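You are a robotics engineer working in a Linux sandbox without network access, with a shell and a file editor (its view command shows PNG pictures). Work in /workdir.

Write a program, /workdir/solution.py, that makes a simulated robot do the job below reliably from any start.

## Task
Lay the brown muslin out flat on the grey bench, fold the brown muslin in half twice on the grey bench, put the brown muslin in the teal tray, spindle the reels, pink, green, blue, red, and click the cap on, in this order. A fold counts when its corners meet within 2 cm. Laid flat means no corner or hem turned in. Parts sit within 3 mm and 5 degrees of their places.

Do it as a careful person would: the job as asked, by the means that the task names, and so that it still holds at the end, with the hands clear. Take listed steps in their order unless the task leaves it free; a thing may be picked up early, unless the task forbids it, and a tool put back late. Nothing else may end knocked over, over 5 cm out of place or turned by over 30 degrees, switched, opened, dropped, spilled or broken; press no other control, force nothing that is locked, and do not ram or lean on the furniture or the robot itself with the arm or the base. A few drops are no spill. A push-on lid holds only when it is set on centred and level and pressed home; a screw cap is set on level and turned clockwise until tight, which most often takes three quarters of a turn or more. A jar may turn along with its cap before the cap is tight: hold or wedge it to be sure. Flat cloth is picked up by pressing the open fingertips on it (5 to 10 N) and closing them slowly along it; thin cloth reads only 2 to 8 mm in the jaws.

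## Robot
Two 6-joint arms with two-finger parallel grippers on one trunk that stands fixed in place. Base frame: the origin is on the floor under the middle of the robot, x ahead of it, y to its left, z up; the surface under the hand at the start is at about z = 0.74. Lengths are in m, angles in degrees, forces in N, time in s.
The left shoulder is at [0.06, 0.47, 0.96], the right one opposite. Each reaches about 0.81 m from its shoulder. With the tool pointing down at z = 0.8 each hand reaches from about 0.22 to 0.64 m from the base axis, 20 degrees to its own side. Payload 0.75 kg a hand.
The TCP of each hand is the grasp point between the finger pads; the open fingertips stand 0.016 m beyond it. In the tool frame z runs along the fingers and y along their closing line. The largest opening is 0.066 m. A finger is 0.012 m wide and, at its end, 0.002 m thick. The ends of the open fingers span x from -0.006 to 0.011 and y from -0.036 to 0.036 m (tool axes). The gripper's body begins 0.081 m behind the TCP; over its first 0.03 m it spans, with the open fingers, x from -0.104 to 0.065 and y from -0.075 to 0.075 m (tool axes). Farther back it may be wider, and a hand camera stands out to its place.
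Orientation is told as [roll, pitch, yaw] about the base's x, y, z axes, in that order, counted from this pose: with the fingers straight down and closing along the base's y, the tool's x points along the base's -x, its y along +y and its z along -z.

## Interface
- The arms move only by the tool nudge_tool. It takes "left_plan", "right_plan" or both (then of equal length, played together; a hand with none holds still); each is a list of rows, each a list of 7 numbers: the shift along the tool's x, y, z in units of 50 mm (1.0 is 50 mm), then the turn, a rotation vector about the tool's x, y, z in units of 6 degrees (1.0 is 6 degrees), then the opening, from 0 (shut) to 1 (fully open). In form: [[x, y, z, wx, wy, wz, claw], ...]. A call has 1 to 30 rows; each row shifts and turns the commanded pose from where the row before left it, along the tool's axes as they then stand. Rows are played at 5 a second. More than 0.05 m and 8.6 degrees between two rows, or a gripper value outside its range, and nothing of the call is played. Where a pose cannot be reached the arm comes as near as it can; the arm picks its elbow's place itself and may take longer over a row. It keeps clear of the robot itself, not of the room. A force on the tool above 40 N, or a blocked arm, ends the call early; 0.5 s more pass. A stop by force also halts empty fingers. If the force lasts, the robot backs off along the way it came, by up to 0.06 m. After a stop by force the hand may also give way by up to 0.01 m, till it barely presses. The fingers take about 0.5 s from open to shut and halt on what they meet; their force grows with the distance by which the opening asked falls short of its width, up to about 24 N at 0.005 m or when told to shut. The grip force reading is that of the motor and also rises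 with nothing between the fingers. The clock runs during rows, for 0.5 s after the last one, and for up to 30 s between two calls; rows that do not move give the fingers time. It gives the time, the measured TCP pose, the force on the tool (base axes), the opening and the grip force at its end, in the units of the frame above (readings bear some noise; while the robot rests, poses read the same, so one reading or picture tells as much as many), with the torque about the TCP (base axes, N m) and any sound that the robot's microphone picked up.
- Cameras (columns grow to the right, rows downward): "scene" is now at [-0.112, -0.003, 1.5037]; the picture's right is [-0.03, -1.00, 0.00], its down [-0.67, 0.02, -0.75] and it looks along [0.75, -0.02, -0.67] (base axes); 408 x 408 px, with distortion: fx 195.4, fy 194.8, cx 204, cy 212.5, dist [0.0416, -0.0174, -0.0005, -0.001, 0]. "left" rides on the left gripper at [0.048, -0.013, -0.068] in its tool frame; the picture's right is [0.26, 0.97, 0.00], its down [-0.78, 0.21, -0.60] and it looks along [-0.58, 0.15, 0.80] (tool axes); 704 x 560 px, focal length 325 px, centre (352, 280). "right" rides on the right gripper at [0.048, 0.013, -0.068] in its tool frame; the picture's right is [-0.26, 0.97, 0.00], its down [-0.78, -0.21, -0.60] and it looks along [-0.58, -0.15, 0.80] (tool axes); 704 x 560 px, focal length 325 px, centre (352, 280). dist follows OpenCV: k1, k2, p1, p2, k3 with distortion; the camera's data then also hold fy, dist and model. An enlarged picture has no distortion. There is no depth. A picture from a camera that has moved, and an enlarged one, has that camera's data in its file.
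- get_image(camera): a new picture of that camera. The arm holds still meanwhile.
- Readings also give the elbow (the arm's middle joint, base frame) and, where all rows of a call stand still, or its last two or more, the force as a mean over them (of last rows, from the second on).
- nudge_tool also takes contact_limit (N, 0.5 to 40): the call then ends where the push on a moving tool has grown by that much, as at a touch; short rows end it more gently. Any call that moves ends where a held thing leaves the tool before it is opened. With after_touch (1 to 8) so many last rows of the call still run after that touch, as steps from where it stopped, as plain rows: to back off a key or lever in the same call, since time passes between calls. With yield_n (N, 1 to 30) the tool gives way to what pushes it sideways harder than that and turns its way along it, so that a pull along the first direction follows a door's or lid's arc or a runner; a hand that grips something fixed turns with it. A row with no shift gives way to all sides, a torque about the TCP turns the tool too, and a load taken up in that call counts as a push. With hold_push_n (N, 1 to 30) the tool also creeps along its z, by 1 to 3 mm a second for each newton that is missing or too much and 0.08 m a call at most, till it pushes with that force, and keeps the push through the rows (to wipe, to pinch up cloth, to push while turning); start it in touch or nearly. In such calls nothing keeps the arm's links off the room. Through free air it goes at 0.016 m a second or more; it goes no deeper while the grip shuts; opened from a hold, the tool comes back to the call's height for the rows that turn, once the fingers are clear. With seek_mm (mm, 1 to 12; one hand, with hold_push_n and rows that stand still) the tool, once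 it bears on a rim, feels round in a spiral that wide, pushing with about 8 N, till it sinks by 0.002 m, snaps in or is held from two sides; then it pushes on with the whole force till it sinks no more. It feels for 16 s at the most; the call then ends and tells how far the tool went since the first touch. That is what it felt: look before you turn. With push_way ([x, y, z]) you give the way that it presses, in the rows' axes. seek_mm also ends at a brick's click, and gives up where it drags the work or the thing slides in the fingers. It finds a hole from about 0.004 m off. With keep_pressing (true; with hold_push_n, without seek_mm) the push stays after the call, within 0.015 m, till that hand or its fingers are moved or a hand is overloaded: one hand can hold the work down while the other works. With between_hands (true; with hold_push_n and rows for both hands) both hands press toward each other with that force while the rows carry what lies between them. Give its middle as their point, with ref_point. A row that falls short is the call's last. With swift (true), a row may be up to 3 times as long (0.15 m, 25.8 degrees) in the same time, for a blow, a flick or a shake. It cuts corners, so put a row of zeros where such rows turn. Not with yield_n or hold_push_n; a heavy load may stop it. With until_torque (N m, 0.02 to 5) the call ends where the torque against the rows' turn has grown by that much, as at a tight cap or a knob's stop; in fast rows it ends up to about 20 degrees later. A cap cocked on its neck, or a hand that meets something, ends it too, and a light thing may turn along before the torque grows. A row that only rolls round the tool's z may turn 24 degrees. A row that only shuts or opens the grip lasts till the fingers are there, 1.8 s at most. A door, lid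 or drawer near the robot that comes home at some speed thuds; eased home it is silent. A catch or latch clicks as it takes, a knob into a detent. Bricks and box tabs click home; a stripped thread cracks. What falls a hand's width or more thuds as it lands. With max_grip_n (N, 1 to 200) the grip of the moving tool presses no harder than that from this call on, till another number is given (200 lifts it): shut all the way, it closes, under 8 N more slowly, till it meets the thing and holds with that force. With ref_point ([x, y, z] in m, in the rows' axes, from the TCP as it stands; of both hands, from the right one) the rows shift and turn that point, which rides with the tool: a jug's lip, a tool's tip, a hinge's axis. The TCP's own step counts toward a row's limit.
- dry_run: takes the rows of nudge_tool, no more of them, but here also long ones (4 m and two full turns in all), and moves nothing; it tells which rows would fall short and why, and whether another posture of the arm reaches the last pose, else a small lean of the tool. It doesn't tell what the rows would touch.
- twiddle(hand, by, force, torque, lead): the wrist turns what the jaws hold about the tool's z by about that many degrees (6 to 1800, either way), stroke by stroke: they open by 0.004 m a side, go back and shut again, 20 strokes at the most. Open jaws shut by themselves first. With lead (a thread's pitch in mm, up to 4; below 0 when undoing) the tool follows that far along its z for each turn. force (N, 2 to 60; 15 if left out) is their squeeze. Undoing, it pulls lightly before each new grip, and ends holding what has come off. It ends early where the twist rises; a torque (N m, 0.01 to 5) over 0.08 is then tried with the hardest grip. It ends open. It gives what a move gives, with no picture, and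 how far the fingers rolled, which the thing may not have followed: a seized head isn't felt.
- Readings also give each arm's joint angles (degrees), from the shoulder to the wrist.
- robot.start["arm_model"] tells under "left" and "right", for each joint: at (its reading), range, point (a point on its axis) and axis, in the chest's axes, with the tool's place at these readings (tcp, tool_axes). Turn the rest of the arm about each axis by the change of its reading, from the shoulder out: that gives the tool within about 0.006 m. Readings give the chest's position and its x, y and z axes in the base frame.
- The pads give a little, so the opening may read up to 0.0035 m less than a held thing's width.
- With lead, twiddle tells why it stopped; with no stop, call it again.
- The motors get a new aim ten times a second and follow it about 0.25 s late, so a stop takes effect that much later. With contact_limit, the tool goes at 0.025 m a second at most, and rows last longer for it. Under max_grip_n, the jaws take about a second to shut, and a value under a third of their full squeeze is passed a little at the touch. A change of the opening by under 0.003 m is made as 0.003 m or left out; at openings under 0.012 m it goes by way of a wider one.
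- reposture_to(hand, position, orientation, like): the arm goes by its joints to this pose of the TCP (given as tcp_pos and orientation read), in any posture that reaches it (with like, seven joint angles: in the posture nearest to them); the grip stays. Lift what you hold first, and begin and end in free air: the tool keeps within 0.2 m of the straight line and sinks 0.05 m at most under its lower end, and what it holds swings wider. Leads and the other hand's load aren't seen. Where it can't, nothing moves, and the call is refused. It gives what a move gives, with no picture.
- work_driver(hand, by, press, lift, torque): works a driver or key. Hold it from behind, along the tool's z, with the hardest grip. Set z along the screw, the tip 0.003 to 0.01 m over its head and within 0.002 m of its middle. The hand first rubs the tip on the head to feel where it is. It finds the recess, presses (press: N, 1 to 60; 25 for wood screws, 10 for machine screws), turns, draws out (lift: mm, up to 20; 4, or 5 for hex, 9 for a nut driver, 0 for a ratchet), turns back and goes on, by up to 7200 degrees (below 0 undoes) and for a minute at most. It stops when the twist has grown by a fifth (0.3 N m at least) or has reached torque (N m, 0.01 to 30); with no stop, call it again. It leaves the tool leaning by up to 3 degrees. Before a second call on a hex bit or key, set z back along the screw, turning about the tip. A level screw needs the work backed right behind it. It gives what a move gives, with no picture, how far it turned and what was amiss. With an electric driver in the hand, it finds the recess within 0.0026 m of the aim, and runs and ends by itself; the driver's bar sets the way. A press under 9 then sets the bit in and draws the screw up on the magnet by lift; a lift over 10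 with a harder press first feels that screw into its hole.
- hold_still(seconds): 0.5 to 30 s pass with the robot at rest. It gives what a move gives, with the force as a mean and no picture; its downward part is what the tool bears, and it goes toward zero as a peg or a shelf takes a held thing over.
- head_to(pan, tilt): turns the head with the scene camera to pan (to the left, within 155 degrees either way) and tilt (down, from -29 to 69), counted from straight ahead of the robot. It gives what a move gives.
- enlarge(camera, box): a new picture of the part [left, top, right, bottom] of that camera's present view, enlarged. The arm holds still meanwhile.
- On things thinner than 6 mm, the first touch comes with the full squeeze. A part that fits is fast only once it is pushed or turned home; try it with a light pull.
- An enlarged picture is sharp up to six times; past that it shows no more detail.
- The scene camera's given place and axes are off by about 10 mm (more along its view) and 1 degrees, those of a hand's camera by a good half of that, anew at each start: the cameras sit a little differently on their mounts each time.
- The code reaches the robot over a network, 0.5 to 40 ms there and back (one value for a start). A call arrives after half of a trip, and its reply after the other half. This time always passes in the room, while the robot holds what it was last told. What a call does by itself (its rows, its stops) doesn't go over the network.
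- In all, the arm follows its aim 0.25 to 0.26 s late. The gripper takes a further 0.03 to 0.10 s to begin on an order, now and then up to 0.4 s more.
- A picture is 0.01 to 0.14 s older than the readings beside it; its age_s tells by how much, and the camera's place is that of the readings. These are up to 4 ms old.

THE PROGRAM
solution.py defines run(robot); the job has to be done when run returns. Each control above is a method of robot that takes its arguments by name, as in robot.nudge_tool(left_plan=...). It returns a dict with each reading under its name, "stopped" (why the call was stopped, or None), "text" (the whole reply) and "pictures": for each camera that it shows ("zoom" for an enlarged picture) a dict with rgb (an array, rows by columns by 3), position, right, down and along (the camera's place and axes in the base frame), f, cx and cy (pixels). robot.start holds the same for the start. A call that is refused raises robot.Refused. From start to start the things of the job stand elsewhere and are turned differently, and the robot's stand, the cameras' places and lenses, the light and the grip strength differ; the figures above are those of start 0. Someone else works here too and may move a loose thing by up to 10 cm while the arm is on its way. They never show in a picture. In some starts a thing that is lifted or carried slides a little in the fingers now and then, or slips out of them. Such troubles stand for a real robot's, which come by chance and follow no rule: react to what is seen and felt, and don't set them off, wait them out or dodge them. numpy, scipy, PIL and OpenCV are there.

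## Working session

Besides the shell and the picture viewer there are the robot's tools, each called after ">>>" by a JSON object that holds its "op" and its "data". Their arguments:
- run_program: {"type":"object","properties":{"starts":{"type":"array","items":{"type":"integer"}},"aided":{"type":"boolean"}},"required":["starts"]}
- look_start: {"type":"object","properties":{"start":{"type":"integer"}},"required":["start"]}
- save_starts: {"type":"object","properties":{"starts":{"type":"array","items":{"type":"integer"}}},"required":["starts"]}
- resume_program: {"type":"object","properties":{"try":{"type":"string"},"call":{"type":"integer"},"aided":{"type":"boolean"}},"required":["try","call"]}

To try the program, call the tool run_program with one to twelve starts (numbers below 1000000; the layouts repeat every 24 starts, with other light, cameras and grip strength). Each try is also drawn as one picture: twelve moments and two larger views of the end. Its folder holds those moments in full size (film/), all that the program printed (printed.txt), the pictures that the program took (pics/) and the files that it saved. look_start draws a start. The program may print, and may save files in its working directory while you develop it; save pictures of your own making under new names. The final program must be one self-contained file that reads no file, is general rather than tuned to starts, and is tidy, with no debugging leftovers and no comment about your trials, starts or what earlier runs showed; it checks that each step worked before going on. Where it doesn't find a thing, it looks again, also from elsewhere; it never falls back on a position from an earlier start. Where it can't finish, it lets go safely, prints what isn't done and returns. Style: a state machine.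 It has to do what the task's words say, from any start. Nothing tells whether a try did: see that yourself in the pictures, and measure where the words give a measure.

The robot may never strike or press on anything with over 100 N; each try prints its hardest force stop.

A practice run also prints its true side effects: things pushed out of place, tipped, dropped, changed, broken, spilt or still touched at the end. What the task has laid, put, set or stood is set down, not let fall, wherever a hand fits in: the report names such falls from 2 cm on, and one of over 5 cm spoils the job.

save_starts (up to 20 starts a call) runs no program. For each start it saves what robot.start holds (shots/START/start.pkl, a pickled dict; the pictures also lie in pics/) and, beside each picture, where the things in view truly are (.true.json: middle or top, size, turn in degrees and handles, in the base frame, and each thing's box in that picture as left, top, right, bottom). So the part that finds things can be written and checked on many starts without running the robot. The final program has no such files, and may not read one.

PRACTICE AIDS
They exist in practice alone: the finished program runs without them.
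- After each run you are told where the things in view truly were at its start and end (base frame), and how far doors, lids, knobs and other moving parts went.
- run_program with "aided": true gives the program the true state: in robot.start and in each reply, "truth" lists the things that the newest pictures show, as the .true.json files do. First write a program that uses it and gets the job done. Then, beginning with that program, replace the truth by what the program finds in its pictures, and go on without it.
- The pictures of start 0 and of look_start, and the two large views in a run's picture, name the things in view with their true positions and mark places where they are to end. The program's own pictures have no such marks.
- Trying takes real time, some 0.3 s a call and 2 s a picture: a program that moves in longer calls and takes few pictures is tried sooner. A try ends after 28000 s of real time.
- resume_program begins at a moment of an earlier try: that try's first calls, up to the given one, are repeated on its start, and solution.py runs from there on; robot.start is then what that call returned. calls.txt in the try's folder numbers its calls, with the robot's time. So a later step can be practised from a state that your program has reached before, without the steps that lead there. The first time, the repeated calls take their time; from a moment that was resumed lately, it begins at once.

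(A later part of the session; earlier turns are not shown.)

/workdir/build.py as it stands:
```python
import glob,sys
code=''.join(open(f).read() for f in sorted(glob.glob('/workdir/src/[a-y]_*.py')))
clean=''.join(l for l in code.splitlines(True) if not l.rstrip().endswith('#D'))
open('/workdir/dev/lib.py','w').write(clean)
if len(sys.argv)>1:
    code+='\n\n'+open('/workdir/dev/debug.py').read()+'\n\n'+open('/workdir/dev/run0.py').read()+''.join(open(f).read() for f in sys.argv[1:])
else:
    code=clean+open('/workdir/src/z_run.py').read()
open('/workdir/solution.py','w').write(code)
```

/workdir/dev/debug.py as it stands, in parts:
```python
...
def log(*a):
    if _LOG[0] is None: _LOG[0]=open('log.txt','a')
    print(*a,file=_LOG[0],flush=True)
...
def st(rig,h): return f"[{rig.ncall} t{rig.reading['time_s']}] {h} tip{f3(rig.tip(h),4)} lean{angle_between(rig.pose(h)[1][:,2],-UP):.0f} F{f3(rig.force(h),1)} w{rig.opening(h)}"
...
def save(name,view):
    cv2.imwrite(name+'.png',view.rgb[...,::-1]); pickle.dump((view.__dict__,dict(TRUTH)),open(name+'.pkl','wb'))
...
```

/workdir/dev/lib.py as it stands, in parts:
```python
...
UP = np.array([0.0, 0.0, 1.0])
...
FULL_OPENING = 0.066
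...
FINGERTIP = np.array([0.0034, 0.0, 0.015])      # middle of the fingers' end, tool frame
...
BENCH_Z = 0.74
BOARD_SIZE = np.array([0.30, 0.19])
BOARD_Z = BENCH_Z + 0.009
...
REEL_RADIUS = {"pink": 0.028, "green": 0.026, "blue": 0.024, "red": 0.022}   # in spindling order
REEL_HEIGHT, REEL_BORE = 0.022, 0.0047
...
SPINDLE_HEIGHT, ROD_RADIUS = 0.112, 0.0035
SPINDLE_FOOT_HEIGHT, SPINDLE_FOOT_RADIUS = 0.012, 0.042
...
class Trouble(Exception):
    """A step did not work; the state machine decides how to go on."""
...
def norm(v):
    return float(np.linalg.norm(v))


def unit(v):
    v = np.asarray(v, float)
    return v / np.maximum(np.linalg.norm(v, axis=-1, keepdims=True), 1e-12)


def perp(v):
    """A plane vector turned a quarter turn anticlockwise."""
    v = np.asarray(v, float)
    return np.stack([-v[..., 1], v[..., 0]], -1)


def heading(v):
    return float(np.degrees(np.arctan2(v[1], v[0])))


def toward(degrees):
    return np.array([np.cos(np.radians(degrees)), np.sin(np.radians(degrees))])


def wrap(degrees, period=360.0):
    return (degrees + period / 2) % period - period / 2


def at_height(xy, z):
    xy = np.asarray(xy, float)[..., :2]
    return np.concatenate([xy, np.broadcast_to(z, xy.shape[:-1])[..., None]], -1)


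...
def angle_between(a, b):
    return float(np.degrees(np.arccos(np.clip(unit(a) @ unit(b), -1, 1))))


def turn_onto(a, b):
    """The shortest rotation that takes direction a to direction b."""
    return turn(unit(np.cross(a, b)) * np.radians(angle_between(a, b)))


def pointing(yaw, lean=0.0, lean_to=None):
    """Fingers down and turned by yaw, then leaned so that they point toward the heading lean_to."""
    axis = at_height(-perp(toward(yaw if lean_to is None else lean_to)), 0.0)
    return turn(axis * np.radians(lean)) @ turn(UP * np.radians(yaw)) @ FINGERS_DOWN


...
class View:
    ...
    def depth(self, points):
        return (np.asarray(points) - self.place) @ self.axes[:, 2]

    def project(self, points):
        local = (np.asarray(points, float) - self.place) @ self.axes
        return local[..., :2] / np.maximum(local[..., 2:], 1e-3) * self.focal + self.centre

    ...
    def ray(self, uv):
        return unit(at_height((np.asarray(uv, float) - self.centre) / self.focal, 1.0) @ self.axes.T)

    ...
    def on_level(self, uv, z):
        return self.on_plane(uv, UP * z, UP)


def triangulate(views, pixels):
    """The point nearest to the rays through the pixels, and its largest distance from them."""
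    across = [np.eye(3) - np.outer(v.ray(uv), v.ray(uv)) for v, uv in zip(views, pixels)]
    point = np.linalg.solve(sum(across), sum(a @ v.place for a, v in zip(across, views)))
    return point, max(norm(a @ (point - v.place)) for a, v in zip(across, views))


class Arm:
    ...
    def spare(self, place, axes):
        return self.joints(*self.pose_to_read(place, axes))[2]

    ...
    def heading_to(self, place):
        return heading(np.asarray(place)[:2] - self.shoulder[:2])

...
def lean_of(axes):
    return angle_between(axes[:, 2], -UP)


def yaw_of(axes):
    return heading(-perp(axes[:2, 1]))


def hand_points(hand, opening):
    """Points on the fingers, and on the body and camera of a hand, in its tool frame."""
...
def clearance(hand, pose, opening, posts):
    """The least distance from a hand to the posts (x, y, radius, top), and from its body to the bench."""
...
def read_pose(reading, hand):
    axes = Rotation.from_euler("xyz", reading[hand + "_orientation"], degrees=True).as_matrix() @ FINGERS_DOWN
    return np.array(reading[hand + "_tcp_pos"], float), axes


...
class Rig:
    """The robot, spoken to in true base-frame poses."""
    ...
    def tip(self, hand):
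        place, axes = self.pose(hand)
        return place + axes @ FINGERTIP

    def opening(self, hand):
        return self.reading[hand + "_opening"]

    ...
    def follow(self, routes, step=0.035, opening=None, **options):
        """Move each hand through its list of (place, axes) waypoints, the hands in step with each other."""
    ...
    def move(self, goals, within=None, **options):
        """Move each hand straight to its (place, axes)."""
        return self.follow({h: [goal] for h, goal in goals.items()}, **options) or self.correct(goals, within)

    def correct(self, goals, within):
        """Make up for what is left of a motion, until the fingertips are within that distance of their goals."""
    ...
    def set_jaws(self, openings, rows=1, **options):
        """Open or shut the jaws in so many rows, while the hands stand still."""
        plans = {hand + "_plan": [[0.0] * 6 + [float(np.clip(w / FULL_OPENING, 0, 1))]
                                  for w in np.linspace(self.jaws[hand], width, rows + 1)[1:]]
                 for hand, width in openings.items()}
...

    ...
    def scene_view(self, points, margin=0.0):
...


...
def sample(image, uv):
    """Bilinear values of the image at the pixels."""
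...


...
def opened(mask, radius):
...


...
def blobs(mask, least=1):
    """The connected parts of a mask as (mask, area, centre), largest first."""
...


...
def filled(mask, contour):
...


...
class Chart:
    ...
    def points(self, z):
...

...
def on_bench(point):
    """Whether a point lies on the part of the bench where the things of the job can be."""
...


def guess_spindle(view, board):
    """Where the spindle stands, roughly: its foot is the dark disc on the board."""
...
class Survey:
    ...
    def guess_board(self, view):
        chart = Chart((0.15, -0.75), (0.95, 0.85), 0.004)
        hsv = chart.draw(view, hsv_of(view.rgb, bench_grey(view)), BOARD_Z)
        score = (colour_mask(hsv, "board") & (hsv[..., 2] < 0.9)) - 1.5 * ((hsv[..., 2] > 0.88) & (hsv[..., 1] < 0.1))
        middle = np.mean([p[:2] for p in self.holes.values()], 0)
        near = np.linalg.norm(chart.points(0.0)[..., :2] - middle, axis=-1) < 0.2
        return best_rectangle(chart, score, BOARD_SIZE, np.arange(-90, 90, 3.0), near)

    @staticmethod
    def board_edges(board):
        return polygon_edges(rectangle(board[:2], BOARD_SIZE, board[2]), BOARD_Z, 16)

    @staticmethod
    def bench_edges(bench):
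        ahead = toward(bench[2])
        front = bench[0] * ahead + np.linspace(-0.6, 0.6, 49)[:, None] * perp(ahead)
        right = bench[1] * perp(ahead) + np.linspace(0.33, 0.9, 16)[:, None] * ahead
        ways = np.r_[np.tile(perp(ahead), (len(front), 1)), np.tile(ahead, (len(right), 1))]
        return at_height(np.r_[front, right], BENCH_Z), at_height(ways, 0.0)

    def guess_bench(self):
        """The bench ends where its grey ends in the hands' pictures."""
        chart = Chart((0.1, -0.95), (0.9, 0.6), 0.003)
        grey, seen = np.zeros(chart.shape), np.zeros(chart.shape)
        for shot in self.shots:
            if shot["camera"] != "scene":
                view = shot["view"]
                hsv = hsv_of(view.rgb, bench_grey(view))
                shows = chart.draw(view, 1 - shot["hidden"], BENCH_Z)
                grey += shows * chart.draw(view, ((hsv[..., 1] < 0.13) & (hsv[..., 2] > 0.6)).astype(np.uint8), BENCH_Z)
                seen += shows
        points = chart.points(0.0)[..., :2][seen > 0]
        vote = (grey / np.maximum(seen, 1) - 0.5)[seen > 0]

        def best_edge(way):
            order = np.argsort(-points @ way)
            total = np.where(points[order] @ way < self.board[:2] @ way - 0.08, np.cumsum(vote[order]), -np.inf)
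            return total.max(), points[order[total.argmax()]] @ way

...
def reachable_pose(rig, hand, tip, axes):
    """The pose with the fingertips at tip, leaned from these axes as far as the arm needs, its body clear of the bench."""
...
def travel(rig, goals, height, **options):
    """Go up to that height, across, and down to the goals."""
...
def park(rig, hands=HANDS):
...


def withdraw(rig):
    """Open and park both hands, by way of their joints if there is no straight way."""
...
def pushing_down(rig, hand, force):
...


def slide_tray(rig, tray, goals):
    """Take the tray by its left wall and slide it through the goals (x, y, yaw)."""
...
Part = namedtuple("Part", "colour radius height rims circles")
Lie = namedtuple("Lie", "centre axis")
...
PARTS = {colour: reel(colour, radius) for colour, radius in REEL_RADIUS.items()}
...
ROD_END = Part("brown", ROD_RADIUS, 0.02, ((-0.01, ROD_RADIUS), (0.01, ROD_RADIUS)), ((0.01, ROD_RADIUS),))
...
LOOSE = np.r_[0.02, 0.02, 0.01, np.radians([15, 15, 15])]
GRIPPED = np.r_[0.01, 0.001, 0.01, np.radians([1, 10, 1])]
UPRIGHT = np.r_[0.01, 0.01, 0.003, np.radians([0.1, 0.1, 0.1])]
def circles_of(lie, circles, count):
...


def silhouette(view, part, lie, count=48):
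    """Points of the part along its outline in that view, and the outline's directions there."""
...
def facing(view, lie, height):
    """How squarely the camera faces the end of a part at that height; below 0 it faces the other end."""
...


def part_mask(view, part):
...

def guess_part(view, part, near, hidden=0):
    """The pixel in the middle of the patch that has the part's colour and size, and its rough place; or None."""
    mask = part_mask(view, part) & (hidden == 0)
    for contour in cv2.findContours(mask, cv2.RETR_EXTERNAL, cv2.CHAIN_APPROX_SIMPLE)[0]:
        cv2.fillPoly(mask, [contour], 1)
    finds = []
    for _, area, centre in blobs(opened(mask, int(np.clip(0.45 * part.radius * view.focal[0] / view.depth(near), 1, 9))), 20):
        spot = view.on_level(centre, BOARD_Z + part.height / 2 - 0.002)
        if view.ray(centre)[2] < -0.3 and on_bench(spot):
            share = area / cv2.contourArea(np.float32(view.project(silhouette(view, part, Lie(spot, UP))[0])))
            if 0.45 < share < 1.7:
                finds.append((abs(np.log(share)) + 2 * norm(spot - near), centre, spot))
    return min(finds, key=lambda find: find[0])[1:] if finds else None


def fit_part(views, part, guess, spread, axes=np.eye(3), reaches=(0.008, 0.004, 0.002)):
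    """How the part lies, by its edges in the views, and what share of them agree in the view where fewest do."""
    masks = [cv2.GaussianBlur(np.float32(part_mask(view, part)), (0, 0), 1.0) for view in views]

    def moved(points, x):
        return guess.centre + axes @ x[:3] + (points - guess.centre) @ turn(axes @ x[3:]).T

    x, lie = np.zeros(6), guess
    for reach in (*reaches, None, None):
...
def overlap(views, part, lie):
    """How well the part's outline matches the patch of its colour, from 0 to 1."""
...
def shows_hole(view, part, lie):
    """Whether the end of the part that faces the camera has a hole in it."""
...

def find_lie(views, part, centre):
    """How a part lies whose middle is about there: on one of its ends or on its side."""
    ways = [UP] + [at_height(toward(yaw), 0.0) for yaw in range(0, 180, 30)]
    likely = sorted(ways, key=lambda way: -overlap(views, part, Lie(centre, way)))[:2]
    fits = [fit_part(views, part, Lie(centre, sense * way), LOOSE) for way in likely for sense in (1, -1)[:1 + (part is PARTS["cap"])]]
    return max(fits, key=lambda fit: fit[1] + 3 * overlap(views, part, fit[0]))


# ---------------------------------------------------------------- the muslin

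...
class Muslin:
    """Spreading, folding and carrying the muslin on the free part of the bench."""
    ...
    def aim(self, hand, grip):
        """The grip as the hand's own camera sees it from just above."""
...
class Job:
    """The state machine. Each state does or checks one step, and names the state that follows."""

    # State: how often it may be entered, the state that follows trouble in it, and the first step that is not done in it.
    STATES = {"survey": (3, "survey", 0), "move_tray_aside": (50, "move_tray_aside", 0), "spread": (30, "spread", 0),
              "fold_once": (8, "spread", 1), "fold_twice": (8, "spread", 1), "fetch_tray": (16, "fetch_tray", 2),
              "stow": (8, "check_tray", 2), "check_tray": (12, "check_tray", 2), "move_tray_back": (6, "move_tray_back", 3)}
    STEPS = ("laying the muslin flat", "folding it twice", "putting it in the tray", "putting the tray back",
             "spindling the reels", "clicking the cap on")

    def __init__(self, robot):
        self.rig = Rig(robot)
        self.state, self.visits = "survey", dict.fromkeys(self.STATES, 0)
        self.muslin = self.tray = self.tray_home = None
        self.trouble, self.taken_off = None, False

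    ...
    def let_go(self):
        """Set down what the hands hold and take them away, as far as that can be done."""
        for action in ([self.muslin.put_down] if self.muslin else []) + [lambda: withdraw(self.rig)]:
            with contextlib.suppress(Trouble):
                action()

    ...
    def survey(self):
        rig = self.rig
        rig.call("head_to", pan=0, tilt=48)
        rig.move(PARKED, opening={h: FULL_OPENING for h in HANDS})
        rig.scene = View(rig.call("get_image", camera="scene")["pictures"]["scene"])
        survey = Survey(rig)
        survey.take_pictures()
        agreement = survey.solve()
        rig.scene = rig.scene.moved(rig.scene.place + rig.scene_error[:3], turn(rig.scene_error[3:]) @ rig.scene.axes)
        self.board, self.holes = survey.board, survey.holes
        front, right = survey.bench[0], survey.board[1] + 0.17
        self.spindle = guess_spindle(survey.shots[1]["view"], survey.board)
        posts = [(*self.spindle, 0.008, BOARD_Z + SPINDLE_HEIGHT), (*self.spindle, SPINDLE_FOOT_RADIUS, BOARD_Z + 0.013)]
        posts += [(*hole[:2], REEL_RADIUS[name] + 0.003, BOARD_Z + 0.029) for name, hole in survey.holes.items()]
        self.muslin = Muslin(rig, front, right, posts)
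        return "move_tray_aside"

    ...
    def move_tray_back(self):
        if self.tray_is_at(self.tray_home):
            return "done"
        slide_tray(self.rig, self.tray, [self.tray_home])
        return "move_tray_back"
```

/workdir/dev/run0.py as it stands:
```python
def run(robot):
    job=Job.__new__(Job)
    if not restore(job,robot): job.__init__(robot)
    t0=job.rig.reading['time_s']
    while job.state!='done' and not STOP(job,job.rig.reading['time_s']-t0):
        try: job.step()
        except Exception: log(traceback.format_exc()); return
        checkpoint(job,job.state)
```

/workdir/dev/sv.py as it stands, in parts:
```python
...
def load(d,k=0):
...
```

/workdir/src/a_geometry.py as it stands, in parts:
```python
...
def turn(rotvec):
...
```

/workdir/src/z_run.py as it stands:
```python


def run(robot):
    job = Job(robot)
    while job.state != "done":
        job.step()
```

```bash
cd /workdir && python - <<'EOF'
s=open('src/f_parts.py').read()
a=s.index('def guess_part('); b=s.index('def fit_part(')
s=s[:a]+'''def guess_part(view, part, near, hidden=0):
    """The patches that have the part's colour and size as (pixel, rough place), the likeliest first."""
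    mask = part_mask(view, part) & (hidden == 0)
    for contour in cv2.findContours(mask, cv2.RETR_EXTERNAL, cv2.CHAIN_APPROX_SIMPLE)[0]:
        cv2.fillPoly(mask, [contour], 1)
    finds = []
    for _, area, centre in blobs(opened(mask, int(np.clip(0.45 * part.radius * view.focal[0] / view.depth(near), 1, 9))), 20):
        spot = view.on_level(centre, BOARD_Z + part.height / 2 - 0.002)
        if view.ray(centre)[2] < -0.3 and on_bench(spot):
            share = area / cv2.contourArea(np.float32(view.project(silhouette(view, part, Lie(spot, UP))[0])))
            if 0.45 < share < 1.7:
                finds.append((abs(np.log(share)) + 3 * norm(spot - near), centre, spot))
    return [find[1:] for find in sorted(finds, key=lambda find: find[0])]


'''+s[b:]
a=s.index('def find_lie(')
s=s[:a]+'''def find_lie(views, part, centre):
    """How a part lies whose middle is about there, on an end or on its side; None if it doesn't look like that part."""
    ways = [at_height(toward(yaw), 0.0) for yaw in range(0, 180, 30)]
    ways = [UP] + sorted(ways, key=lambda way: -overlap(views, part, Lie(centre, way)))[:2]
    fits = [fit_part(views, part, Lie(centre, way), LOOSE) for way in ways]
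    lie, agreement, match = max(((*fit, overlap(views, part, fit[0])) for fit in fits), key=lambda fit: fit[1] + 3 * fit[2])
    log('   lie', f3(lie.centre, 4), f3(lie.axis, 2), f3(agreement, 2), f3(match, 2))  #D
    return lie if agreement > 0.45 and match > 0.7 else None
'''
open('src/f_parts.py','w').write(s)
EOF
cat > src/h_spindle.py <<'EOF'


# ---------------------------------------------------------------- the spindle

PAD = np.array([0.003, 0.0, 0.009])     # middle of the part of the fingers that grips, tool frame
ABOVE_ROD = BOARD_Z + SPINDLE_HEIGHT + 0.026
SETTING_LEANS = (-33.0, 40.0)           # how far the hand can lean back and forward when it sets a part down
Pick = namedtuple("Pick", "place axes opening")


def resting_lean(name, upright_lean):
    """For a part that stands upright in a hand of that lean: how it can be set down nearest to upright.

    Gives the quarter turns that it then is from upright, the hand's lean, and the rest that the part tips by itself."""
    options = []
    for quarters in (0, 1, -1, 2):
        wanted = wrap(upright_lean + 90 * quarters)
        lean = np.clip(wanted, *SETTING_LEANS)
        options.append((abs(wanted - lean) > 28, abs(quarters) % (4 if name == "cap" else 2), abs(wanted - lean), lean))
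    _, quarters, rest, lean = min(options)
    return quarters, lean, rest


def upright_lean(axis_in_hand):
    return heading([-axis_in_hand[2], -axis_in_hand[0]])


class Spindle:
    """Threading the reels on the spindle and clicking its cap on, with the right hand."""

    def __init__(self, rig, board, front, foot, places):
        self.rig, self.arm, self.board, self.front = rig, rig.arms["right"], board, front
        self.tip = at_height(foot, BOARD_Z + SPINDLE_HEIGHT)
        self.places = places        # where the loose parts were last seen
        self.threaded = []
        self.in_hand = None         # name and lie in the tool frame

    # -- the room for the hand

    def seat(self, reels):
        """The height of the top of the foot with so many reels on it."""
        return self.tip[2] - SPINDLE_HEIGHT + SPINDLE_FOOT_HEIGHT + reels * REEL_HEIGHT

    def posts(self, but=None):
        posts = [(*self.tip[:2], ROD_RADIUS, self.tip[2]), (*self.tip[:2], SPINDLE_FOOT_RADIUS, self.seat(0))]
        posts += [(*self.tip[:2], PARTS[name].radius, self.seat(k + 1)) for k, name in enumerate(self.threaded)]
        return posts + [(*place[:2], PARTS[name].radius + 0.002, place[2] + PARTS[name].height / 2 + 0.004)
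                        for name, place in self.places.items() if name != but]

    def floor(self, points):
        """The height of the board or the bench under the points."""
        local = (np.asarray(points)[..., :2] - self.board[:2]) @ np.array([toward(self.board[2]), perp(toward(self.board[2]))]).T
        return np.where(np.all(np.abs(local) < BOARD_SIZE / 2 + 0.002, -1), BOARD_Z, BENCH_Z)

    def lift_needed(self, pose, opening):
        """How far the hand has to rise from that pose to be clear of the board and the bench."""
        fingers, body = (pose[0] + points @ pose[1].T for points in hand_points("right", opening))
        return max(0.0, np.max(self.floor(fingers) + 0.002 - fingers[:, 2]), np.max(self.floor(body) + 0.008 - body[:, 2]))

    def go(self, pose, **options):
        """Travel above the rod's height; the wrist unwinds first where the short way round would pass its stop."""
        here, now = self.rig.pose("right")
        wound = [wrap(yaw_of(axes) - self.arm.heading_to(place)) for place, axes in ((here, now), pose)]
        if abs(wound[0] - wound[1]) > 130:
            middle = (here + pose[0]) / 2
            travel(self.rig, {"right": reachable_pose(self.rig, "right", at_height(middle, max(middle[2], ABOVE_ROD)),
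                                                      pointing(self.arm.heading_to(middle)))}, ABOVE_ROD, **options)
        travel(self.rig, {"right": pose}, ABOVE_ROD, **options)

    # -- looking

    def look_at(self, point, slant, far, turns):
        """A picture of the point from that far, at that slant to the fingers."""
        ahead = self.arm.heading_to(point)
        local = self.arm.mount[0] * (1, 0, 1) + far * np.array([-np.sin(np.radians(slant)), 0.0, np.cos(np.radians(slant))])
        for lean, turned in itertools.product((0, 12, 24, 36, -12), turns):
            axes = pointing(ahead + turned, lean, ahead)
            pose = point - axes @ local, axes
            if self.arm.spare(*pose) > 1 and clearance("right", pose, FULL_OPENING, self.posts()) > 0.012:
                self.go(pose, opening={"right": FULL_OPENING}, step=0.045)
                return self.look()
        raise Trouble("the hand cannot look there")

    def look(self):
        view = self.rig.look("right")
        save(f'r{self.rig.ncall:03d}', view)  #D
        return view

    def guess(self, view, name, near):
        """The patches in that view that may be the loose part."""
        hidden = np.zeros(view.rgb.shape[:2], np.uint8)
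        if name == "cap" and view.depth(self.tip) > 0.02:
            rod = Part("brown", 0.0, 0.0, ((self.seat(len(self.threaded)) - self.tip[2], 0.006), (0.003, 0.006)), ())
            hidden = filled(hidden, view.project(silhouette(view, rod, Lie(self.tip, UP))[0]))
        return [find for find in guess_part(view, PARTS[name], near, hidden) if find[1][0] > self.front - 0.015]

    def note_others(self, view, name):
        for other in self.places.keys() - {name, "cap"}:
            for _, spot in self.guess(view, other, self.places[other])[:1]:
                if norm(spot - self.places[other]) > 0.03:
                    self.places[other] = spot

    def locate(self, name):
        """How the loose part lies, and the pictures that tell so. It is sought where it was, and then all round the board."""
        last = self.places.get(name, at_height(self.board, BOARD_Z + 0.01))
        lookouts = [np.array([self.front + x, self.board[1] + y, last[2]]) for x in (0.06, 0.2, 0.34) for y in (-0.18, 0.0, 0.18)]
        tried = []
        for lookout in [last] * (name in self.places) + sorted(lookouts, key=lambda lookout: norm(lookout - last)):
            with contextlib.suppress(Trouble):
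                view = self.look_at(lookout, 12, 0.21, (0, 45, -45, 90, -90))
                for _, spot in self.guess(view, name, last)[:3]:
                    if all(norm(spot - other) > 0.025 for other in tried):
                        tried.append(spot)
                        found = self.measure(name, spot, view if norm(spot - lookout) < 0.03 else None)
                        if found:
                            self.places[name] = found[0].centre
                            return found
        raise Trouble(f"the {name} part is not in sight")

    def measure(self, name, spot, first):
        part = PARTS[name]
        first = first or self.look_at(spot, 12, 0.21, (0, 45, -45, 90, -90))
        self.note_others(first, name)
        for _, spot in self.guess(first, name, spot)[:1]:
            for turns in ((50, 90, 20), (-50, -90, -20)):
                views = [first, self.look_at(spot, 40, 0.26, turns)]
                finds = [self.guess(view, name, spot)[:1] for view in views]
                centre, miss = triangulate(views, [find[0][0] for find in finds]) if all(finds) else (None, 1.0)
                lie = find_lie(views, part, centre) if miss < 0.008 and BENCH_Z < centre[2] < BENCH_Z + 0.06 else None
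                if lie:
                    return self.orient_cap(lie, views) if name == "cap" else (lie, views)
        return None

    def orient_cap(self, lie, views):
        """The cap's axis is to point from its hole to its top."""
        cap = PARTS["cap"]
        if abs(lie.axis[2]) < 0.7:
            along = wrap(heading(lie.axis) - self.arm.heading_to(lie.centre), 180)
            other = (along - 180 * np.sign(along),) * (abs(along) > 50)
            views = views + [self.look_at(lie.centre, 45, 0.25, (along, *other, 0.6 * along, 0))]
        view = max(views, key=lambda view: abs(facing(view, lie, 1e-6)))
        sense = np.sign(facing(view, lie, 1e-6)) * (-1 if shows_hole(view, cap, lie) else 1)
        return fit_part(views, cap, Lie(lie.centre, sense * lie.axis), LOOSE, reaches=(0.002,))[0], views

    def see_tip(self):
        """Measure where the rod ends; gives the pictures."""
        for _ in range(2):
            views = [self.look_at(self.tip, slant, far, (0,)) for slant, far in ((42, 0.16), (14, 0.125))]
            lie, agreement = fit_part(views, ROD_END, Lie(self.tip - 0.01 * UP, UP), UPRIGHT, reaches=(0.014, 0.007, 0.003))
            log('   tip', f3(lie.centre + 0.01 * UP, 4), f3(agreement, 2))  #D
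            if agreement > 0.4:
                self.tip = lie.centre + 0.01 * UP
                return views
            park(self.rig)
            self.tip = at_height(guess_spindle(self.rig.scene_view(at_height(self.board, BOARD_Z), 0.2), self.board), self.tip[2])
        raise Trouble("the end of the spindle is not in sight")

    def see_in_hand(self):
        """Measure how the part sits in the jaws."""
        name, held = self.in_hand
        place, axes = self.rig.pose("right")
        lie, agreement = fit_part([self.look()], PARTS[name], Lie(place + axes @ held.centre, axes @ held.axis), GRIPPED, axes,
                                  (0.012, 0.006, 0.003))
        self.in_hand = name, Lie(axes.T @ (lie.centre - place), axes.T @ lie.axis)
        log('   in hand', f3(self.in_hand[1].centre * 1000, 1), f3(self.in_hand[1].axis), f3(agreement, 2), 'was', f3(held.centre * 1000, 1))  #D
        if agreement < 0.4:
            raise Trouble(f"the {name} part does not sit in the jaws")

    def is_threaded(self, name):
        """Whether that reel lies on the spindle, on top of those before it."""
        place = at_height(self.tip, self.seat(len(self.threaded)) + REEL_HEIGHT / 2)
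        views = self.see_tip()
        if not all(sample(part_mask(view, PARTS[name]), view.project(circles_of(Lie(place, UP), [(0.011, 0.015)], 16)[0])[:, None])
                   .mean() > 0.6 for view in views):
            return False
        lie, agreement = fit_part(views, PARTS[name], Lie(place, UP), LOOSE)
        log('   threaded', name, f3((lie.centre - place) * 1000, 1), f3(angle_between(lie.axis, UP), 1), f3(agreement, 2))  #D
        return norm((lie.centre - self.tip)[:2]) < 0.004 and abs(lie.centre[2] - place[2]) < 0.005

    # -- picking up and setting down

    def pick_at(self, name, lie, yaw, lean):
        """The hand round the part, its pads a little below the top of one that stands and at the middle of one that lies."""
        part, standing = PARTS[name], abs(lie.axis[2]) > 0.7
        up = lie.axis * np.sign(lie.axis[2]) if standing else UP
        axes = turn_onto(UP, up) @ pointing(yaw if standing else yaw + wrap(heading(lie.axis) - yaw, 180), lean)
        place = lie.centre + up * standing * (part.height / 2 - 0.0065) - axes @ PAD
        return Pick(place, axes, min(2 * part.radius + 0.016, FULL_OPENING))

    def plan_pick(self, name, lie):
        """The best grip on the part, and whether it can go on the spindle as it then sits in the jaws."""
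        ahead, standing = self.arm.heading_to(lie.centre), abs(lie.axis[2]) > 0.7
        turns = range(-120, 121, 15) if standing else [wrap(heading(lie.axis) + way - ahead) for way in (0, 180)]
        options = []
        for turned, lean in itertools.product(turns, (-30, -20, -10, 0, 10, 20, 30, 38)):
            pick = self.pick_at(name, lie, ahead + turned, lean)
            upright = upright_lean(pick.axes.T @ lie.axis * (1 if name == "cap" or lie.axis[2] > 0 else -1))
            quarters, _, rest = resting_lean(name, upright)
            ready = abs(upright) < 5 if name == "cap" else -12 < upright < 32
            options.append((abs(turned) / 90 + (abs(lean) / 15 if ready else 8 + 8 * quarters + rest / 8 + abs(lean) / 30), ready, pick))
        best = None
        for cost, ready, pick in sorted(options, key=lambda option: option[0]):
            if best and cost > best[0]:
                break
            rise = self.lift_needed(pick[:2], pick.opening)
            poses = [(pick.place + rise * UP + back, pick.axes) for back in (0.0, -0.03 * pick.axes[:, 2], 0.05 * UP)]
            if rise < 0.005 and all(self.arm.spare(*pose) > 1 for pose in poses):
                room = min(clearance("right", pose, pick.opening, self.posts(name)) for pose in poses)
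                cost += 600 * rise + 400 * max(0.012 - room, 0.0)
                if room > 0.002 and (best is None or cost < best[0]):
                    best = cost, pick._replace(place=poses[0][0]), ready
        if best is None:
            raise Trouble(f"the {name} part is out of reach")
        return best[1:]

    def holds(self, name):
        return abs(self.rig.opening("right") - 2 * PARTS[name].radius + 0.001) < 0.004

    def pick_up(self, name):
        """Find the part and lift it; tells whether it can go on the spindle as it sits in the jaws."""
        rig = self.rig
        lie, views = self.locate(name)
        pick, ready = self.plan_pick(name, lie)
        log('  pick', name, 'yaw', round(yaw_of(pick.axes)), 'lean', round(lean_of(pick.axes)), ready)  #D
        above = -(PARTS[name].radius * (abs(lie.axis[2]) < 0.7) + 0.026) * pick.axes[:, 2]
        self.go((pick.place + above, pick.axes), opening={"right": pick.opening})
        seen, agreement = fit_part([self.look()], PARTS[name], lie, np.r_[0.002, 0.002, 0.001, np.radians([1.5] * 3)],
                                   reaches=(0.005, 0.002))
        log('   hover', f3((seen.centre - lie.centre) * 1000, 1), f3(agreement, 2))  #D
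        if agreement < 0.4:
            raise Trouble(f"the {name} part is no longer where it was seen")
        place = pick.place + seen.centre - lie.centre
        stopped = (rig.move({"right": (place + 0.75 * above, pick.axes)}, within=0.0015)
                   or rig.move({"right": (place, pick.axes)}, within=0.002, step=0.008))
        if stopped or norm(rig.pose("right")[0] - place) > 0.004:
            raise Trouble(f"the fingers did not get round the {name} part")
        rig.set_jaws({"right": 0.0}, rows=3)
        log('   gripped', st(rig, 'right'))  #D
        if not self.holds(name):
            raise Trouble(f"the fingers missed the {name} part")
        place, axes = rig.pose("right")
        sense = 1 if name == "cap" or seen.axis[2] > 0 else -1
        self.in_hand = name, Lie(axes.T @ (seen.centre - place) * (1, 0, 1), unit(axes.T @ seen.axis * (sense, 0, sense)))
        self.carry([(place + 0.045 * UP, axes)], step=0.015)
        return ready

    def carry(self, route, within=None, **options):
        name = self.in_hand[0]
        stopped = self.rig.follow({"right": route}, **options) or self.rig.correct({"right": route[-1]}, within)
        if not self.holds(name):
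            self.in_hand = None
            raise Trouble(f"the {name} part slipped out of the fingers")
        if stopped:
            raise Trouble(f"the hand was stopped with the {name} part")

    def let_go(self, rise):
        """Open the jaws and draw the hand up."""
        rig, (name, _) = self.rig, self.in_hand
        self.in_hand = None
        rig.set_jaws({"right": min(2 * PARTS[name].radius + 0.016, FULL_OPENING)}, rows=2)
        place, axes = rig.pose("right")
        rig.move({"right": (place + rise * UP, axes)}, step=0.02)

    def set_down(self):
        """Set the part down on a free place, turned as far toward upright as the hand can."""
        rig, (name, held) = self.rig, self.in_hand
        part, lean = PARTS[name], resting_lean(name, upright_lean(held.axis))[1]
        others = [self.tip] + [place for other, place in self.places.items() if other != name]
        spots = [np.array([self.front + x, self.board[1] + y]) for x, y in ((0.12, 0.15), (0.12, 0.19), (0.12, 0.0), (0.18, -0.16))]
        spot = max(spots, key=lambda spot: min(0.14, *(norm(spot - other[:2]) for other in others)))
        options = []
        for turned in (-90, 90):
            axes = pointing(self.arm.heading_to(spot) + turned, lean)
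            lowest = circles_of(Lie(np.zeros(3), axes @ held.axis), part.rims, 24)[0][:, 2].min()
            place = at_height(spot, self.floor(spot) - lowest) - axes @ held.centre
            place = place + UP * self.lift_needed((place, axes), 2 * part.radius + 0.016)
            room = clearance("right", (place, axes), 2 * part.radius + 0.016, self.posts(name))
            options.append((min(room, 0.01) - abs(wrap(yaw_of(axes) - yaw_of(rig.pose("right")[1]))) / 1e5, place, axes))
        _, place, axes = max(options, key=lambda option: option[0])
        self.go((place + 0.03 * UP, axes))
        self.carry([(place, axes)], within=0.002, step=0.008)
        log('   set down', name, 'lean', round(lean), st(rig, 'right'))  #D
        self.places[name] = at_height(spot, self.floor(spot) + part.height / 2)
        self.let_go(0.05)

    # -- putting parts on the spindle

    def pose_on_axis(self, bottom):
        """The hand's pose with the part upright over the spindle and its lower end at that height."""
        name, held = self.in_hand
        axes = pointing(self.arm.heading_to(self.tip))
        axes = turn_onto(axes @ held.axis, UP) @ axes
        return at_height(self.tip, bottom + PARTS[name].height / 2) - axes @ held.centre, axes

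    def bottom(self):
        """The height of the lower end of the part in the hand."""
        (name, held), (place, axes) = self.in_hand, self.rig.pose("right")
        return (place + axes @ held.centre)[2] - PARTS[name].height / 2

    def bring_over_tip(self):
        (here, now), (place, axes) = self.rig.pose("right"), self.pose_on_axis(self.tip[2] + 0.016)
        away = (here - place)[:2]
        beside = at_height(place[:2] + min(norm(away), 0.1) * unit(away), place[2])
        self.carry([reachable_pose(self.rig, "right", beside + now @ FINGERTIP, pointing(yaw_of(now))), (place, axes)])
        self.see_in_hand()
        self.carry([self.pose_on_axis(self.tip[2] + 0.004)], within=0.0007, step=0.008)
        log('   over', f3((self.rig.pose('right')[0] - self.pose_on_axis(self.tip[2] + 0.004)[0]) * 1000, 1))  #D

    def feel_in(self, force):
        """Press down, feeling round for the rod's end."""
        rig = self.rig
        rig.set_jaws({"right": 0.0}, rows=4, seek_mm=4, **pushing_down(rig, "right", force))
        rig.aim["right"], rig.lead["right"] = read_pose(rig.reading, "right"), np.zeros(6)
        log('   felt', f3((self.bottom() - self.tip[2]) * 1000, 1), st(rig, 'right'), rig.reading['text'][:400].replace('\n', ' | '), rig.reading.get('sound'))  #D

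    def thread(self):
        """Lower the reel in the hand down the rod until it rests on those before it."""
        for _ in range(3):
            self.bring_over_tip()
            self.carry([self.pose_on_axis(self.tip[2] - 0.009)], step=0.004)
            log('   entered', f3((self.bottom() - self.tip[2]) * 1000, 1), st(self.rig, 'right'))  #D
            if self.bottom() > self.tip[2] - 0.005:
                self.feel_in(6)
            if self.bottom() < self.tip[2] - 0.005:
                break
            self.carry([self.pose_on_axis(self.tip[2] + 0.016)])
        else:
            raise Trouble("the reel does not go on the rod")
        seat = self.seat(len(self.threaded))
        self.carry([self.pose_on_axis(seat + 0.006)], step=0.012)
        self.see_in_hand()
        self.carry([self.pose_on_axis(seat)], within=0.002, step=0.005)
        log('   seated', f3((self.bottom() - seat) * 1000, 1), st(self.rig, 'right'))  #D
        self.let_go(self.tip[2] + 0.015 - self.rig.tip("right")[2])

    def click_on(self):
        self.bring_over_tip()
        self.feel_in(25)
        self.see_in_hand()
        log('   cap bottom', f3((self.bottom() - self.tip[2]) * 1000, 1))  #D
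        self.let_go(0.04)
EOF
python - <<'EOF'
s=open('/workdir/src/y_job.py').read()
s=s.replace('''"move_tray_back": (6, "move_tray_back", 3)}''','''"move_tray_back": (6, "move_tray_back", 3),
              "find_spindle": (4, "find_spindle", 4), "thread_reel": (24, "check_reel", 4), "check_reel": (30, "check_reel", 4),
              "put_cap_on": (14, "check_cap", 5), "check_cap": (18, "check_cap", 5)}''')
s=s.replace("self.muslin = self.tray = self.tray_home = None","self.muslin = self.spindle = self.tray = self.tray_home = None")
s=s.replace('''        for action in ([self.muslin.put_down] if self.muslin else []) + [lambda: withdraw(self.rig)]:
''','''        actions = [self.spindle.set_down] if self.spindle and self.spindle.in_hand else [self.muslin.put_down] if self.muslin else []
        for action in actions + [lambda: withdraw(self.rig)]:
''')
a=s.index('        self.board, self.holes = survey.board'); b=s.index('        return "move_tray_aside"',a)
s=s[:a]+'''        rig.board = self.board = survey.board  #D
        front, right = survey.bench[0], survey.board[1] + 0.17
        self.spindle = Spindle(rig, survey.board, front, guess_spindle(survey.shots[1]["view"], survey.board),
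                               {name: hole - UP * REEL_HEIGHT / 2 for name, hole in survey.holes.items()})
        self.muslin = Muslin(rig, front, right, self.spindle.posts())
'''+s[b:]
s=s.replace('''            return "done"
        slide_tray(self.rig, self.tray, [self.tray_home])
        return "move_tray_back"
''','''            return "find_spindle"
        slide_tray(self.rig, self.tray, [self.tray_home])
        return "move_tray_back"

    # -- the reels and the cap

    def next_reel(self):
        return list(REEL_RADIUS)[len(self.spindle.threaded)]

    def find_spindle(self):
        self.spindle.see_tip()
        return "thread_reel"

    def thread_reel(self):
        if not self.spindle.pick_up(self.next_reel()):
            self.spindle.set_down()
            return "thread_reel"
        self.spindle.thread()
        return "check_reel"

    def check_reel(self):
        name = self.next_reel()
        if self.spindle.is_threaded(name):
            self.spindle.threaded.append(name)
            self.spindle.places.pop(name, None)
        return "put_cap_on" if len(self.spindle.threaded) == len(REEL_RADIUS) else "thread_reel"

    def put_cap_on(self):
        if not self.spindle.pick_up("cap"):
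            self.spindle.set_down()
            return "put_cap_on"
        self.spindle.click_on()
        self.clicked = True  #D
        return "check_cap"

    def check_cap(self):
        if not getattr(self, 'clicked', False): return "put_cap_on"  #D
        for slant, far in ((42, 0.16), (14, 0.125)): self.spindle.look_at(self.spindle.tip, slant, far, (0,))  #D
        park(self.rig)
        return "done"
''')
open('/workdir/src/y_job.py','w').write(s)
EOF
cat > dev/t43.py <<'EOF'
START=int(os.getcwd().split('start')[-1].split('_')[0]) if 'start' in os.getcwd() else 0
def STOP(job,t):
    if START>=24 and job.state=='move_tray_aside': job.state='find_spindle'
    return t>420 or job.state=='fold_twice'
EOF
python build.py dev/t43.py && cat > /tmp/p3.py <<'EOF'
exec(open('/workdir/dev/lib.py').read())
import pickle,json,time
def f3(v,n=3): return np.round(np.asarray(v,float),n).tolist()
class R: pass
for n in range(24):
    try: s=pickle.load(open(f'/workdir/shots/{n}/start.pkl','rb'))
    except Exception as e: continue
    T={t['name']:t for c in ('left','right','scene') for t in json.load(open(f'/workdir/shots/{n}/pics/000_{c}.true.json'))}
    r=R(); r.start=s; rig=Rig(r); B=T['small project board']['centre']
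    pl={k:np.array(T[v]['centre']) for k,v in [(c,c+' lace reel') for c in REEL_RADIUS]+[('cap','wooden end cap')] if v in T}
    sp=Spindle(rig,np.array([B[0],B[1],0.]),B[0]-0.19,np.array(T['reel spindle']['centre'][:2]),dict(pl)); out=[]
    t0=time.time()
    for k in pl:
        t=T['wooden end cap' if k=='cap' else k+' lace reel']; rel=(pl[k][:2]-B[:2])/BOARD_SIZE
        way=np.array([np.sign(rel[0]),0]) if abs(rel[0])>abs(rel[1]) else np.array([0,np.sign(rel[1])])
        if k=='cap': way=toward(t['yaw'])
        ax=np.r_[way*np.sin(np.radians(t['tilt'])),np.cos(np.radians(t['tilt']))]; lie=Lie(pl[k],ax)
        try:
            p,ready=sp.plan_pick(k,lie); q=resting_lean(k,upright_lean(p.axes.T@ax))
            out.append(f"{k[:3]} t{t['tilt']} y{wrap(yaw_of(p.axes)-sp.arm.heading_to(pl[k])):.0f} u{upright_lean(p.axes.T@ax):.0f} c{clearance('right',p[:2],p.opening,sp.posts(k))*1000:.0f}"+('' if ready else f' -> {f3(q,0)}'))
        except Trouble as e: out.append(k+' NONE')
        if k!='cap': sp.threaded.append(k); sp.places.pop(k)
    print(n,' | '.join(out),round(time.time()-t0,1))
EOF
export OMP_NUM_THREADS=1; python /tmp/p3.py
```

```text
Traceback (most recent call last):
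  File "/tmp/p3.py", line 8, in <module>
    T={t['name']:t for c in ('left','right','scene') for t in json.load(open(f'/workdir/shots/{n}/pics/000_{c}.true.json'))}
       ~^^^^^^^^
TypeError: string indices must be integers, not 'str'
```

```bash
cd /workdir && sed -i "s/000_{c}.true.json'))}/000_{c}.true.json'))['things']}/" /tmp/p3.py; export OMP_NUM_THREADS=1; python /tmp/p3.py
```

```text
0 pin t0 y0 u-0 c41 | gre t12 y1 u0 c51 | blu t0 y30 u-0 c17 | red t15 y-1 u-0 c64 | cap NONE 0.3
1 pin t0 y-15 u-0 c14 | gre t0 y0 u-0 c73 | blu t14 y-1 u-0 c41 | red t14 y0 u-0 c77 | cap NONE 0.1
2 pin t12 y0 u-0 c50 | gre t15 y1 u-0 c70 | blu t0 y15 u-0 c13 | red t0 y0 u-0 c66 | cap t92 y-78 u112 c3 -> [1.0, 22.0, 0.0] 0.1
3 pin t0 y45 u-0 c24 | gre t0 y0 u-0 c77 | blu t15 y1 u0 c68 | red t19 y1 u-0 c61 | cap t0 y30 u20 c15 -> [0.0, 20.0, 0.0] 0.3
4 pin t0 y-15 u-0 c24 | gre t16 y-1 u-0 c65 | blu t0 y0 u-0 c15 | red t0 y0 u-0 c34 | cap t0 y60 u20 c14 -> [0.0, 20.0, 0.0] 0.3
5 pin t13 y1 u-0 c50 | gre t13 y1 u0 c60 | blu t0 y0 u20 c14 | red t0 y0 u-0 c41 | cap NONE 0.2
6 pin t14 y-1 u-0 c41 | gre t12 y1 u0 c44 | blu t0 y0 u-0 c21 | red t0 y0 u-0 c28 | cap t0 y0 u-0 c63 0.1
7 pin t0 y0 u-0 c23 | gre t12 y1 u0 c67 | blu t0 y15 u-0 c13 | red t17 y1 u0 c74 | cap t0 y30 u-0 c38 0.1
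8 pin t0 y-45 u-0 c17 | gre t14 y1 u0 c46 | blu t0 y15 u-0 c18 | red t0 y0 u-0 c25 | cap t0 y45 u-0 c47 0.1
9 pin t0 y0 u-0 c33 | gre t0 y0 u-0 c30 | blu t21 y2 u-0 c48 | red t0 y0 u-0 c60 | cap t0 y0 u-0 c12 0.1
10 pin t0 y-15 u-0 c29 | gre t15 y-1 u-0 c65 | blu t17 y1 u-0 c47 | red t0 y0 u-0 c78 | cap t0 y0 u-0 c41 0.1
11 pin t0 y-15 u-0 c25 | gre t0 y0 u-0 c36 | blu t0 y0 u-0 c28 | red t15 y-1 u-0 c64 | cap t0 y-15 u-0 c14 0.1
12 pin t11 y0 u0 c31 | gre t12 y0 u-0 c19 | blu t0 y0 u-0 c37 | red t0 y0 u-0 c69 | cap t180 y30 u-142 c19 -> [1.0, -33.0, 19.0] 0.1
13 pin t12 y0 u-0 c65 | gre t0 y0 u-0 c69 | blu t21 y2 u0 c55 | red t17 y1 u0 c75 | cap t0 y0 u20 c18 -> [0.0, 20.0, 0.0] 0.2
14 pin t0 y0 u-0 c29 | gre t13 y1 u0 c79 | blu t12 y0 u-0 c55 | red t22 y-2 u0 c56 | cap t0 y15 u-0 c12 0.1
15 pin t14 y0 u-0 c76 | gre t0 y-15 u-0 c29 | blu t0 y30 u-0 c17 | red t17 y-1 u0 c63 | cap t0 y75 u-0 c13 0.1
16 pin t12 y0 u-0 c52 | gre t0 y0 u-0 c33 | blu t13 y1 u0 c52 | red t0 y0 u-0 c43 | cap t0 y90 u-0 c9 0.2
17 pin t0 y-15 u-0 c17 | gre t18 y1 u0 c16 | blu t12 y1 u0 c81 | red t0 y-15 u10 c12 | cap t0 y0 u-0 c62 0.2
18 pin t11 y0 u-0 c38 | gre t0 y0 u-0 c40 | blu t0 y0 u-0 c28 | red t0 y0 u-0 c82 | cap t0 y-105 u-0 c14 0.1
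19 pin t19 y1 u-0 c54 | gre t12 y1 u0 c45 | blu t0 y15 u-0 c15 | red t22 y2 u-0 c66 | cap t0 y-90 u-0 c8 0.2
20 pin t0 y0 u-0 c26 | gre t0 y30 u-0 c23 | blu t15 y1 u0 c56 | red t0 y0 u-0 c65 | cap t180 y15 u-142 c19 -> [1.0, -33.0, 19.0] 0.1
21 pin t12 y0 u-0 c43 | gre t11 y1 u0 c35 | blu t20 y2 u0 c43 | red t0 y0 u-0 c53 | cap t0 y0 u-0 c83 0.1
22 pin t0 y-30 u-0 c28 | gre t0 y0 u-0 c54 | blu t20 y2 u0 c47 | red t0 y0 u-0 c88 0.1
23 pin t0 y15 u-0 c18 | gre t0 y0 u-0 c40 | blu t0 y15 u-0 c28 | red t0 y0 u-0 c88 | cap t0 y-45 u-20 c18 -> [0.0, -20.0, 0.0] 0.3
```

```bash
cd /workdir && python - <<'EOF'
s=open('src/h_spindle.py').read()
a=s.index('    def pick_at('); b=s.index('        best = None\n')
s=s[:a]+'''    @staticmethod
    def pick_at(name, lie, axes):
        """The hand round the part, its pads a little below the top of one that stands and at the middle of one that lies."""
        part, standing = PARTS[name], abs(lie.axis[2]) > 0.7
        up = lie.axis * np.sign(lie.axis[2]) if standing else UP
        axes = turn_onto(UP, up) @ axes
        place = lie.centre + up * standing * (part.height / 2 - 0.0065) - axes @ PAD
        return Pick(place, axes, min(2 * part.radius + 0.012, FULL_OPENING))

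    def plan_pick(self, name, lie):
        """The best grip on the part, and whether it can go on the spindle as it then sits in the jaws."""
        ahead, standing = self.arm.heading_to(lie.centre), abs(lie.axis[2]) > 0.7
        turns = [(turned, 0) for turned in range(-120, 121, 15)] if standing else [
            (wrap(heading(lie.axis) + way + askew - ahead), askew) for way in (0, 180) for askew in (0, 18, -18)]
        options = []
        for (turned, askew), lean, roll in itertools.product(turns, (-30, -20, -10, 0, 10, 20, 30, 38), (0, 10, -10, 20, -20)):
            pick = self.pick_at(name, lie, pointing(ahead + turned, lean) @ turn([np.radians(roll), 0.0, 0.0]))
            upright = upright_lean(pick.axes.T @ lie.axis * (1 if name == "cap" or lie.axis[2] > 0 else -1))
            quarters, _, rest = resting_lean(name, upright)
            ready = abs(upright) < 5 and roll == 0 if name == "cap" else -12 < upright < 32
            strain = abs(turned) / 90 + abs(askew) / 6 + abs(roll) / (2 if standing else 5) + abs(lean) / 15
            options.append((strain + (not ready) * (8 + 8 * quarters + rest / 8), ready, pick))
'''+s[b:]
open('src/h_spindle.py','w').write(s)
EOF
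python build.py dev/t43.py; sed -i 's/ c{clearance/ r{np.degrees(np.arcsin(p.axes[2,1])):.0f} c{clearance/' /tmp/p3.py; export OMP_NUM_THREADS=1; python /tmp/p3.py | awk -F'|' '{print substr($1,1,3) $5}'
```

```text
0 p cap t0 y45 u38 r0 c4 -> [0.0, 38.0, 0.0] 1.0
1 p cap t87 y-41 u-57 r-9 c29 -> [0.0, -33.0, 24.0] 0.4
2 p cap t92 y-78 u92 r10 c37 -> [1.0, 2.0, 0.0] 0.4
3 p cap t0 y30 u20 r-0 c15 -> [0.0, 20.0, 0.0] 0.7
4 p cap t0 y60 u20 r0 c14 -> [0.0, 20.0, 0.0] 0.7
5 p cap t87 y-13 u-57 r-9 c36 -> [0.0, -33.0, 24.0] 0.5
6 p cap t0 y0 u-0 r0 c63 0.4
7 p cap t0 y30 u-0 r0 c38 0.4
8 p cap t0 y30 u-0 r0 c58 0.5
9 p cap t0 y0 u-0 r0 c12 0.5
10  cap t0 y0 u-0 r0 c41 0.5
11  cap t0 y-15 u-0 r0 c14 0.4
12  cap t180 y-45 u150 r0 c15 -> [1.0, 40.0, 20.0] 0.4
13  cap t0 y0 u20 r-0 c18 -> [0.0, 20.0, 0.0] 0.6
14  cap t0 y15 u-0 r0 c12 0.4
15  cap t0 y75 u-0 r0 c13 0.4
16  cap t0 y90 u-0 r0 c9 0.5
17  cap t0 y0 u-0 r0 c62 0.5
18  cap t0 y-105 u-0 r0 c14 0.5
19  cap t0 y-90 u-0 r0 c8 0.5
20  cap t180 y15 u-142 r0 c19 -> [1.0, -33.0, 19.0] 0.5
21  cap t0 y0 u-0 r0 c83 0.4
22 
23  cap t0 y-105 u-10 r-0 c14 -> [0.0, -10.0, 0.0] 0.7
```

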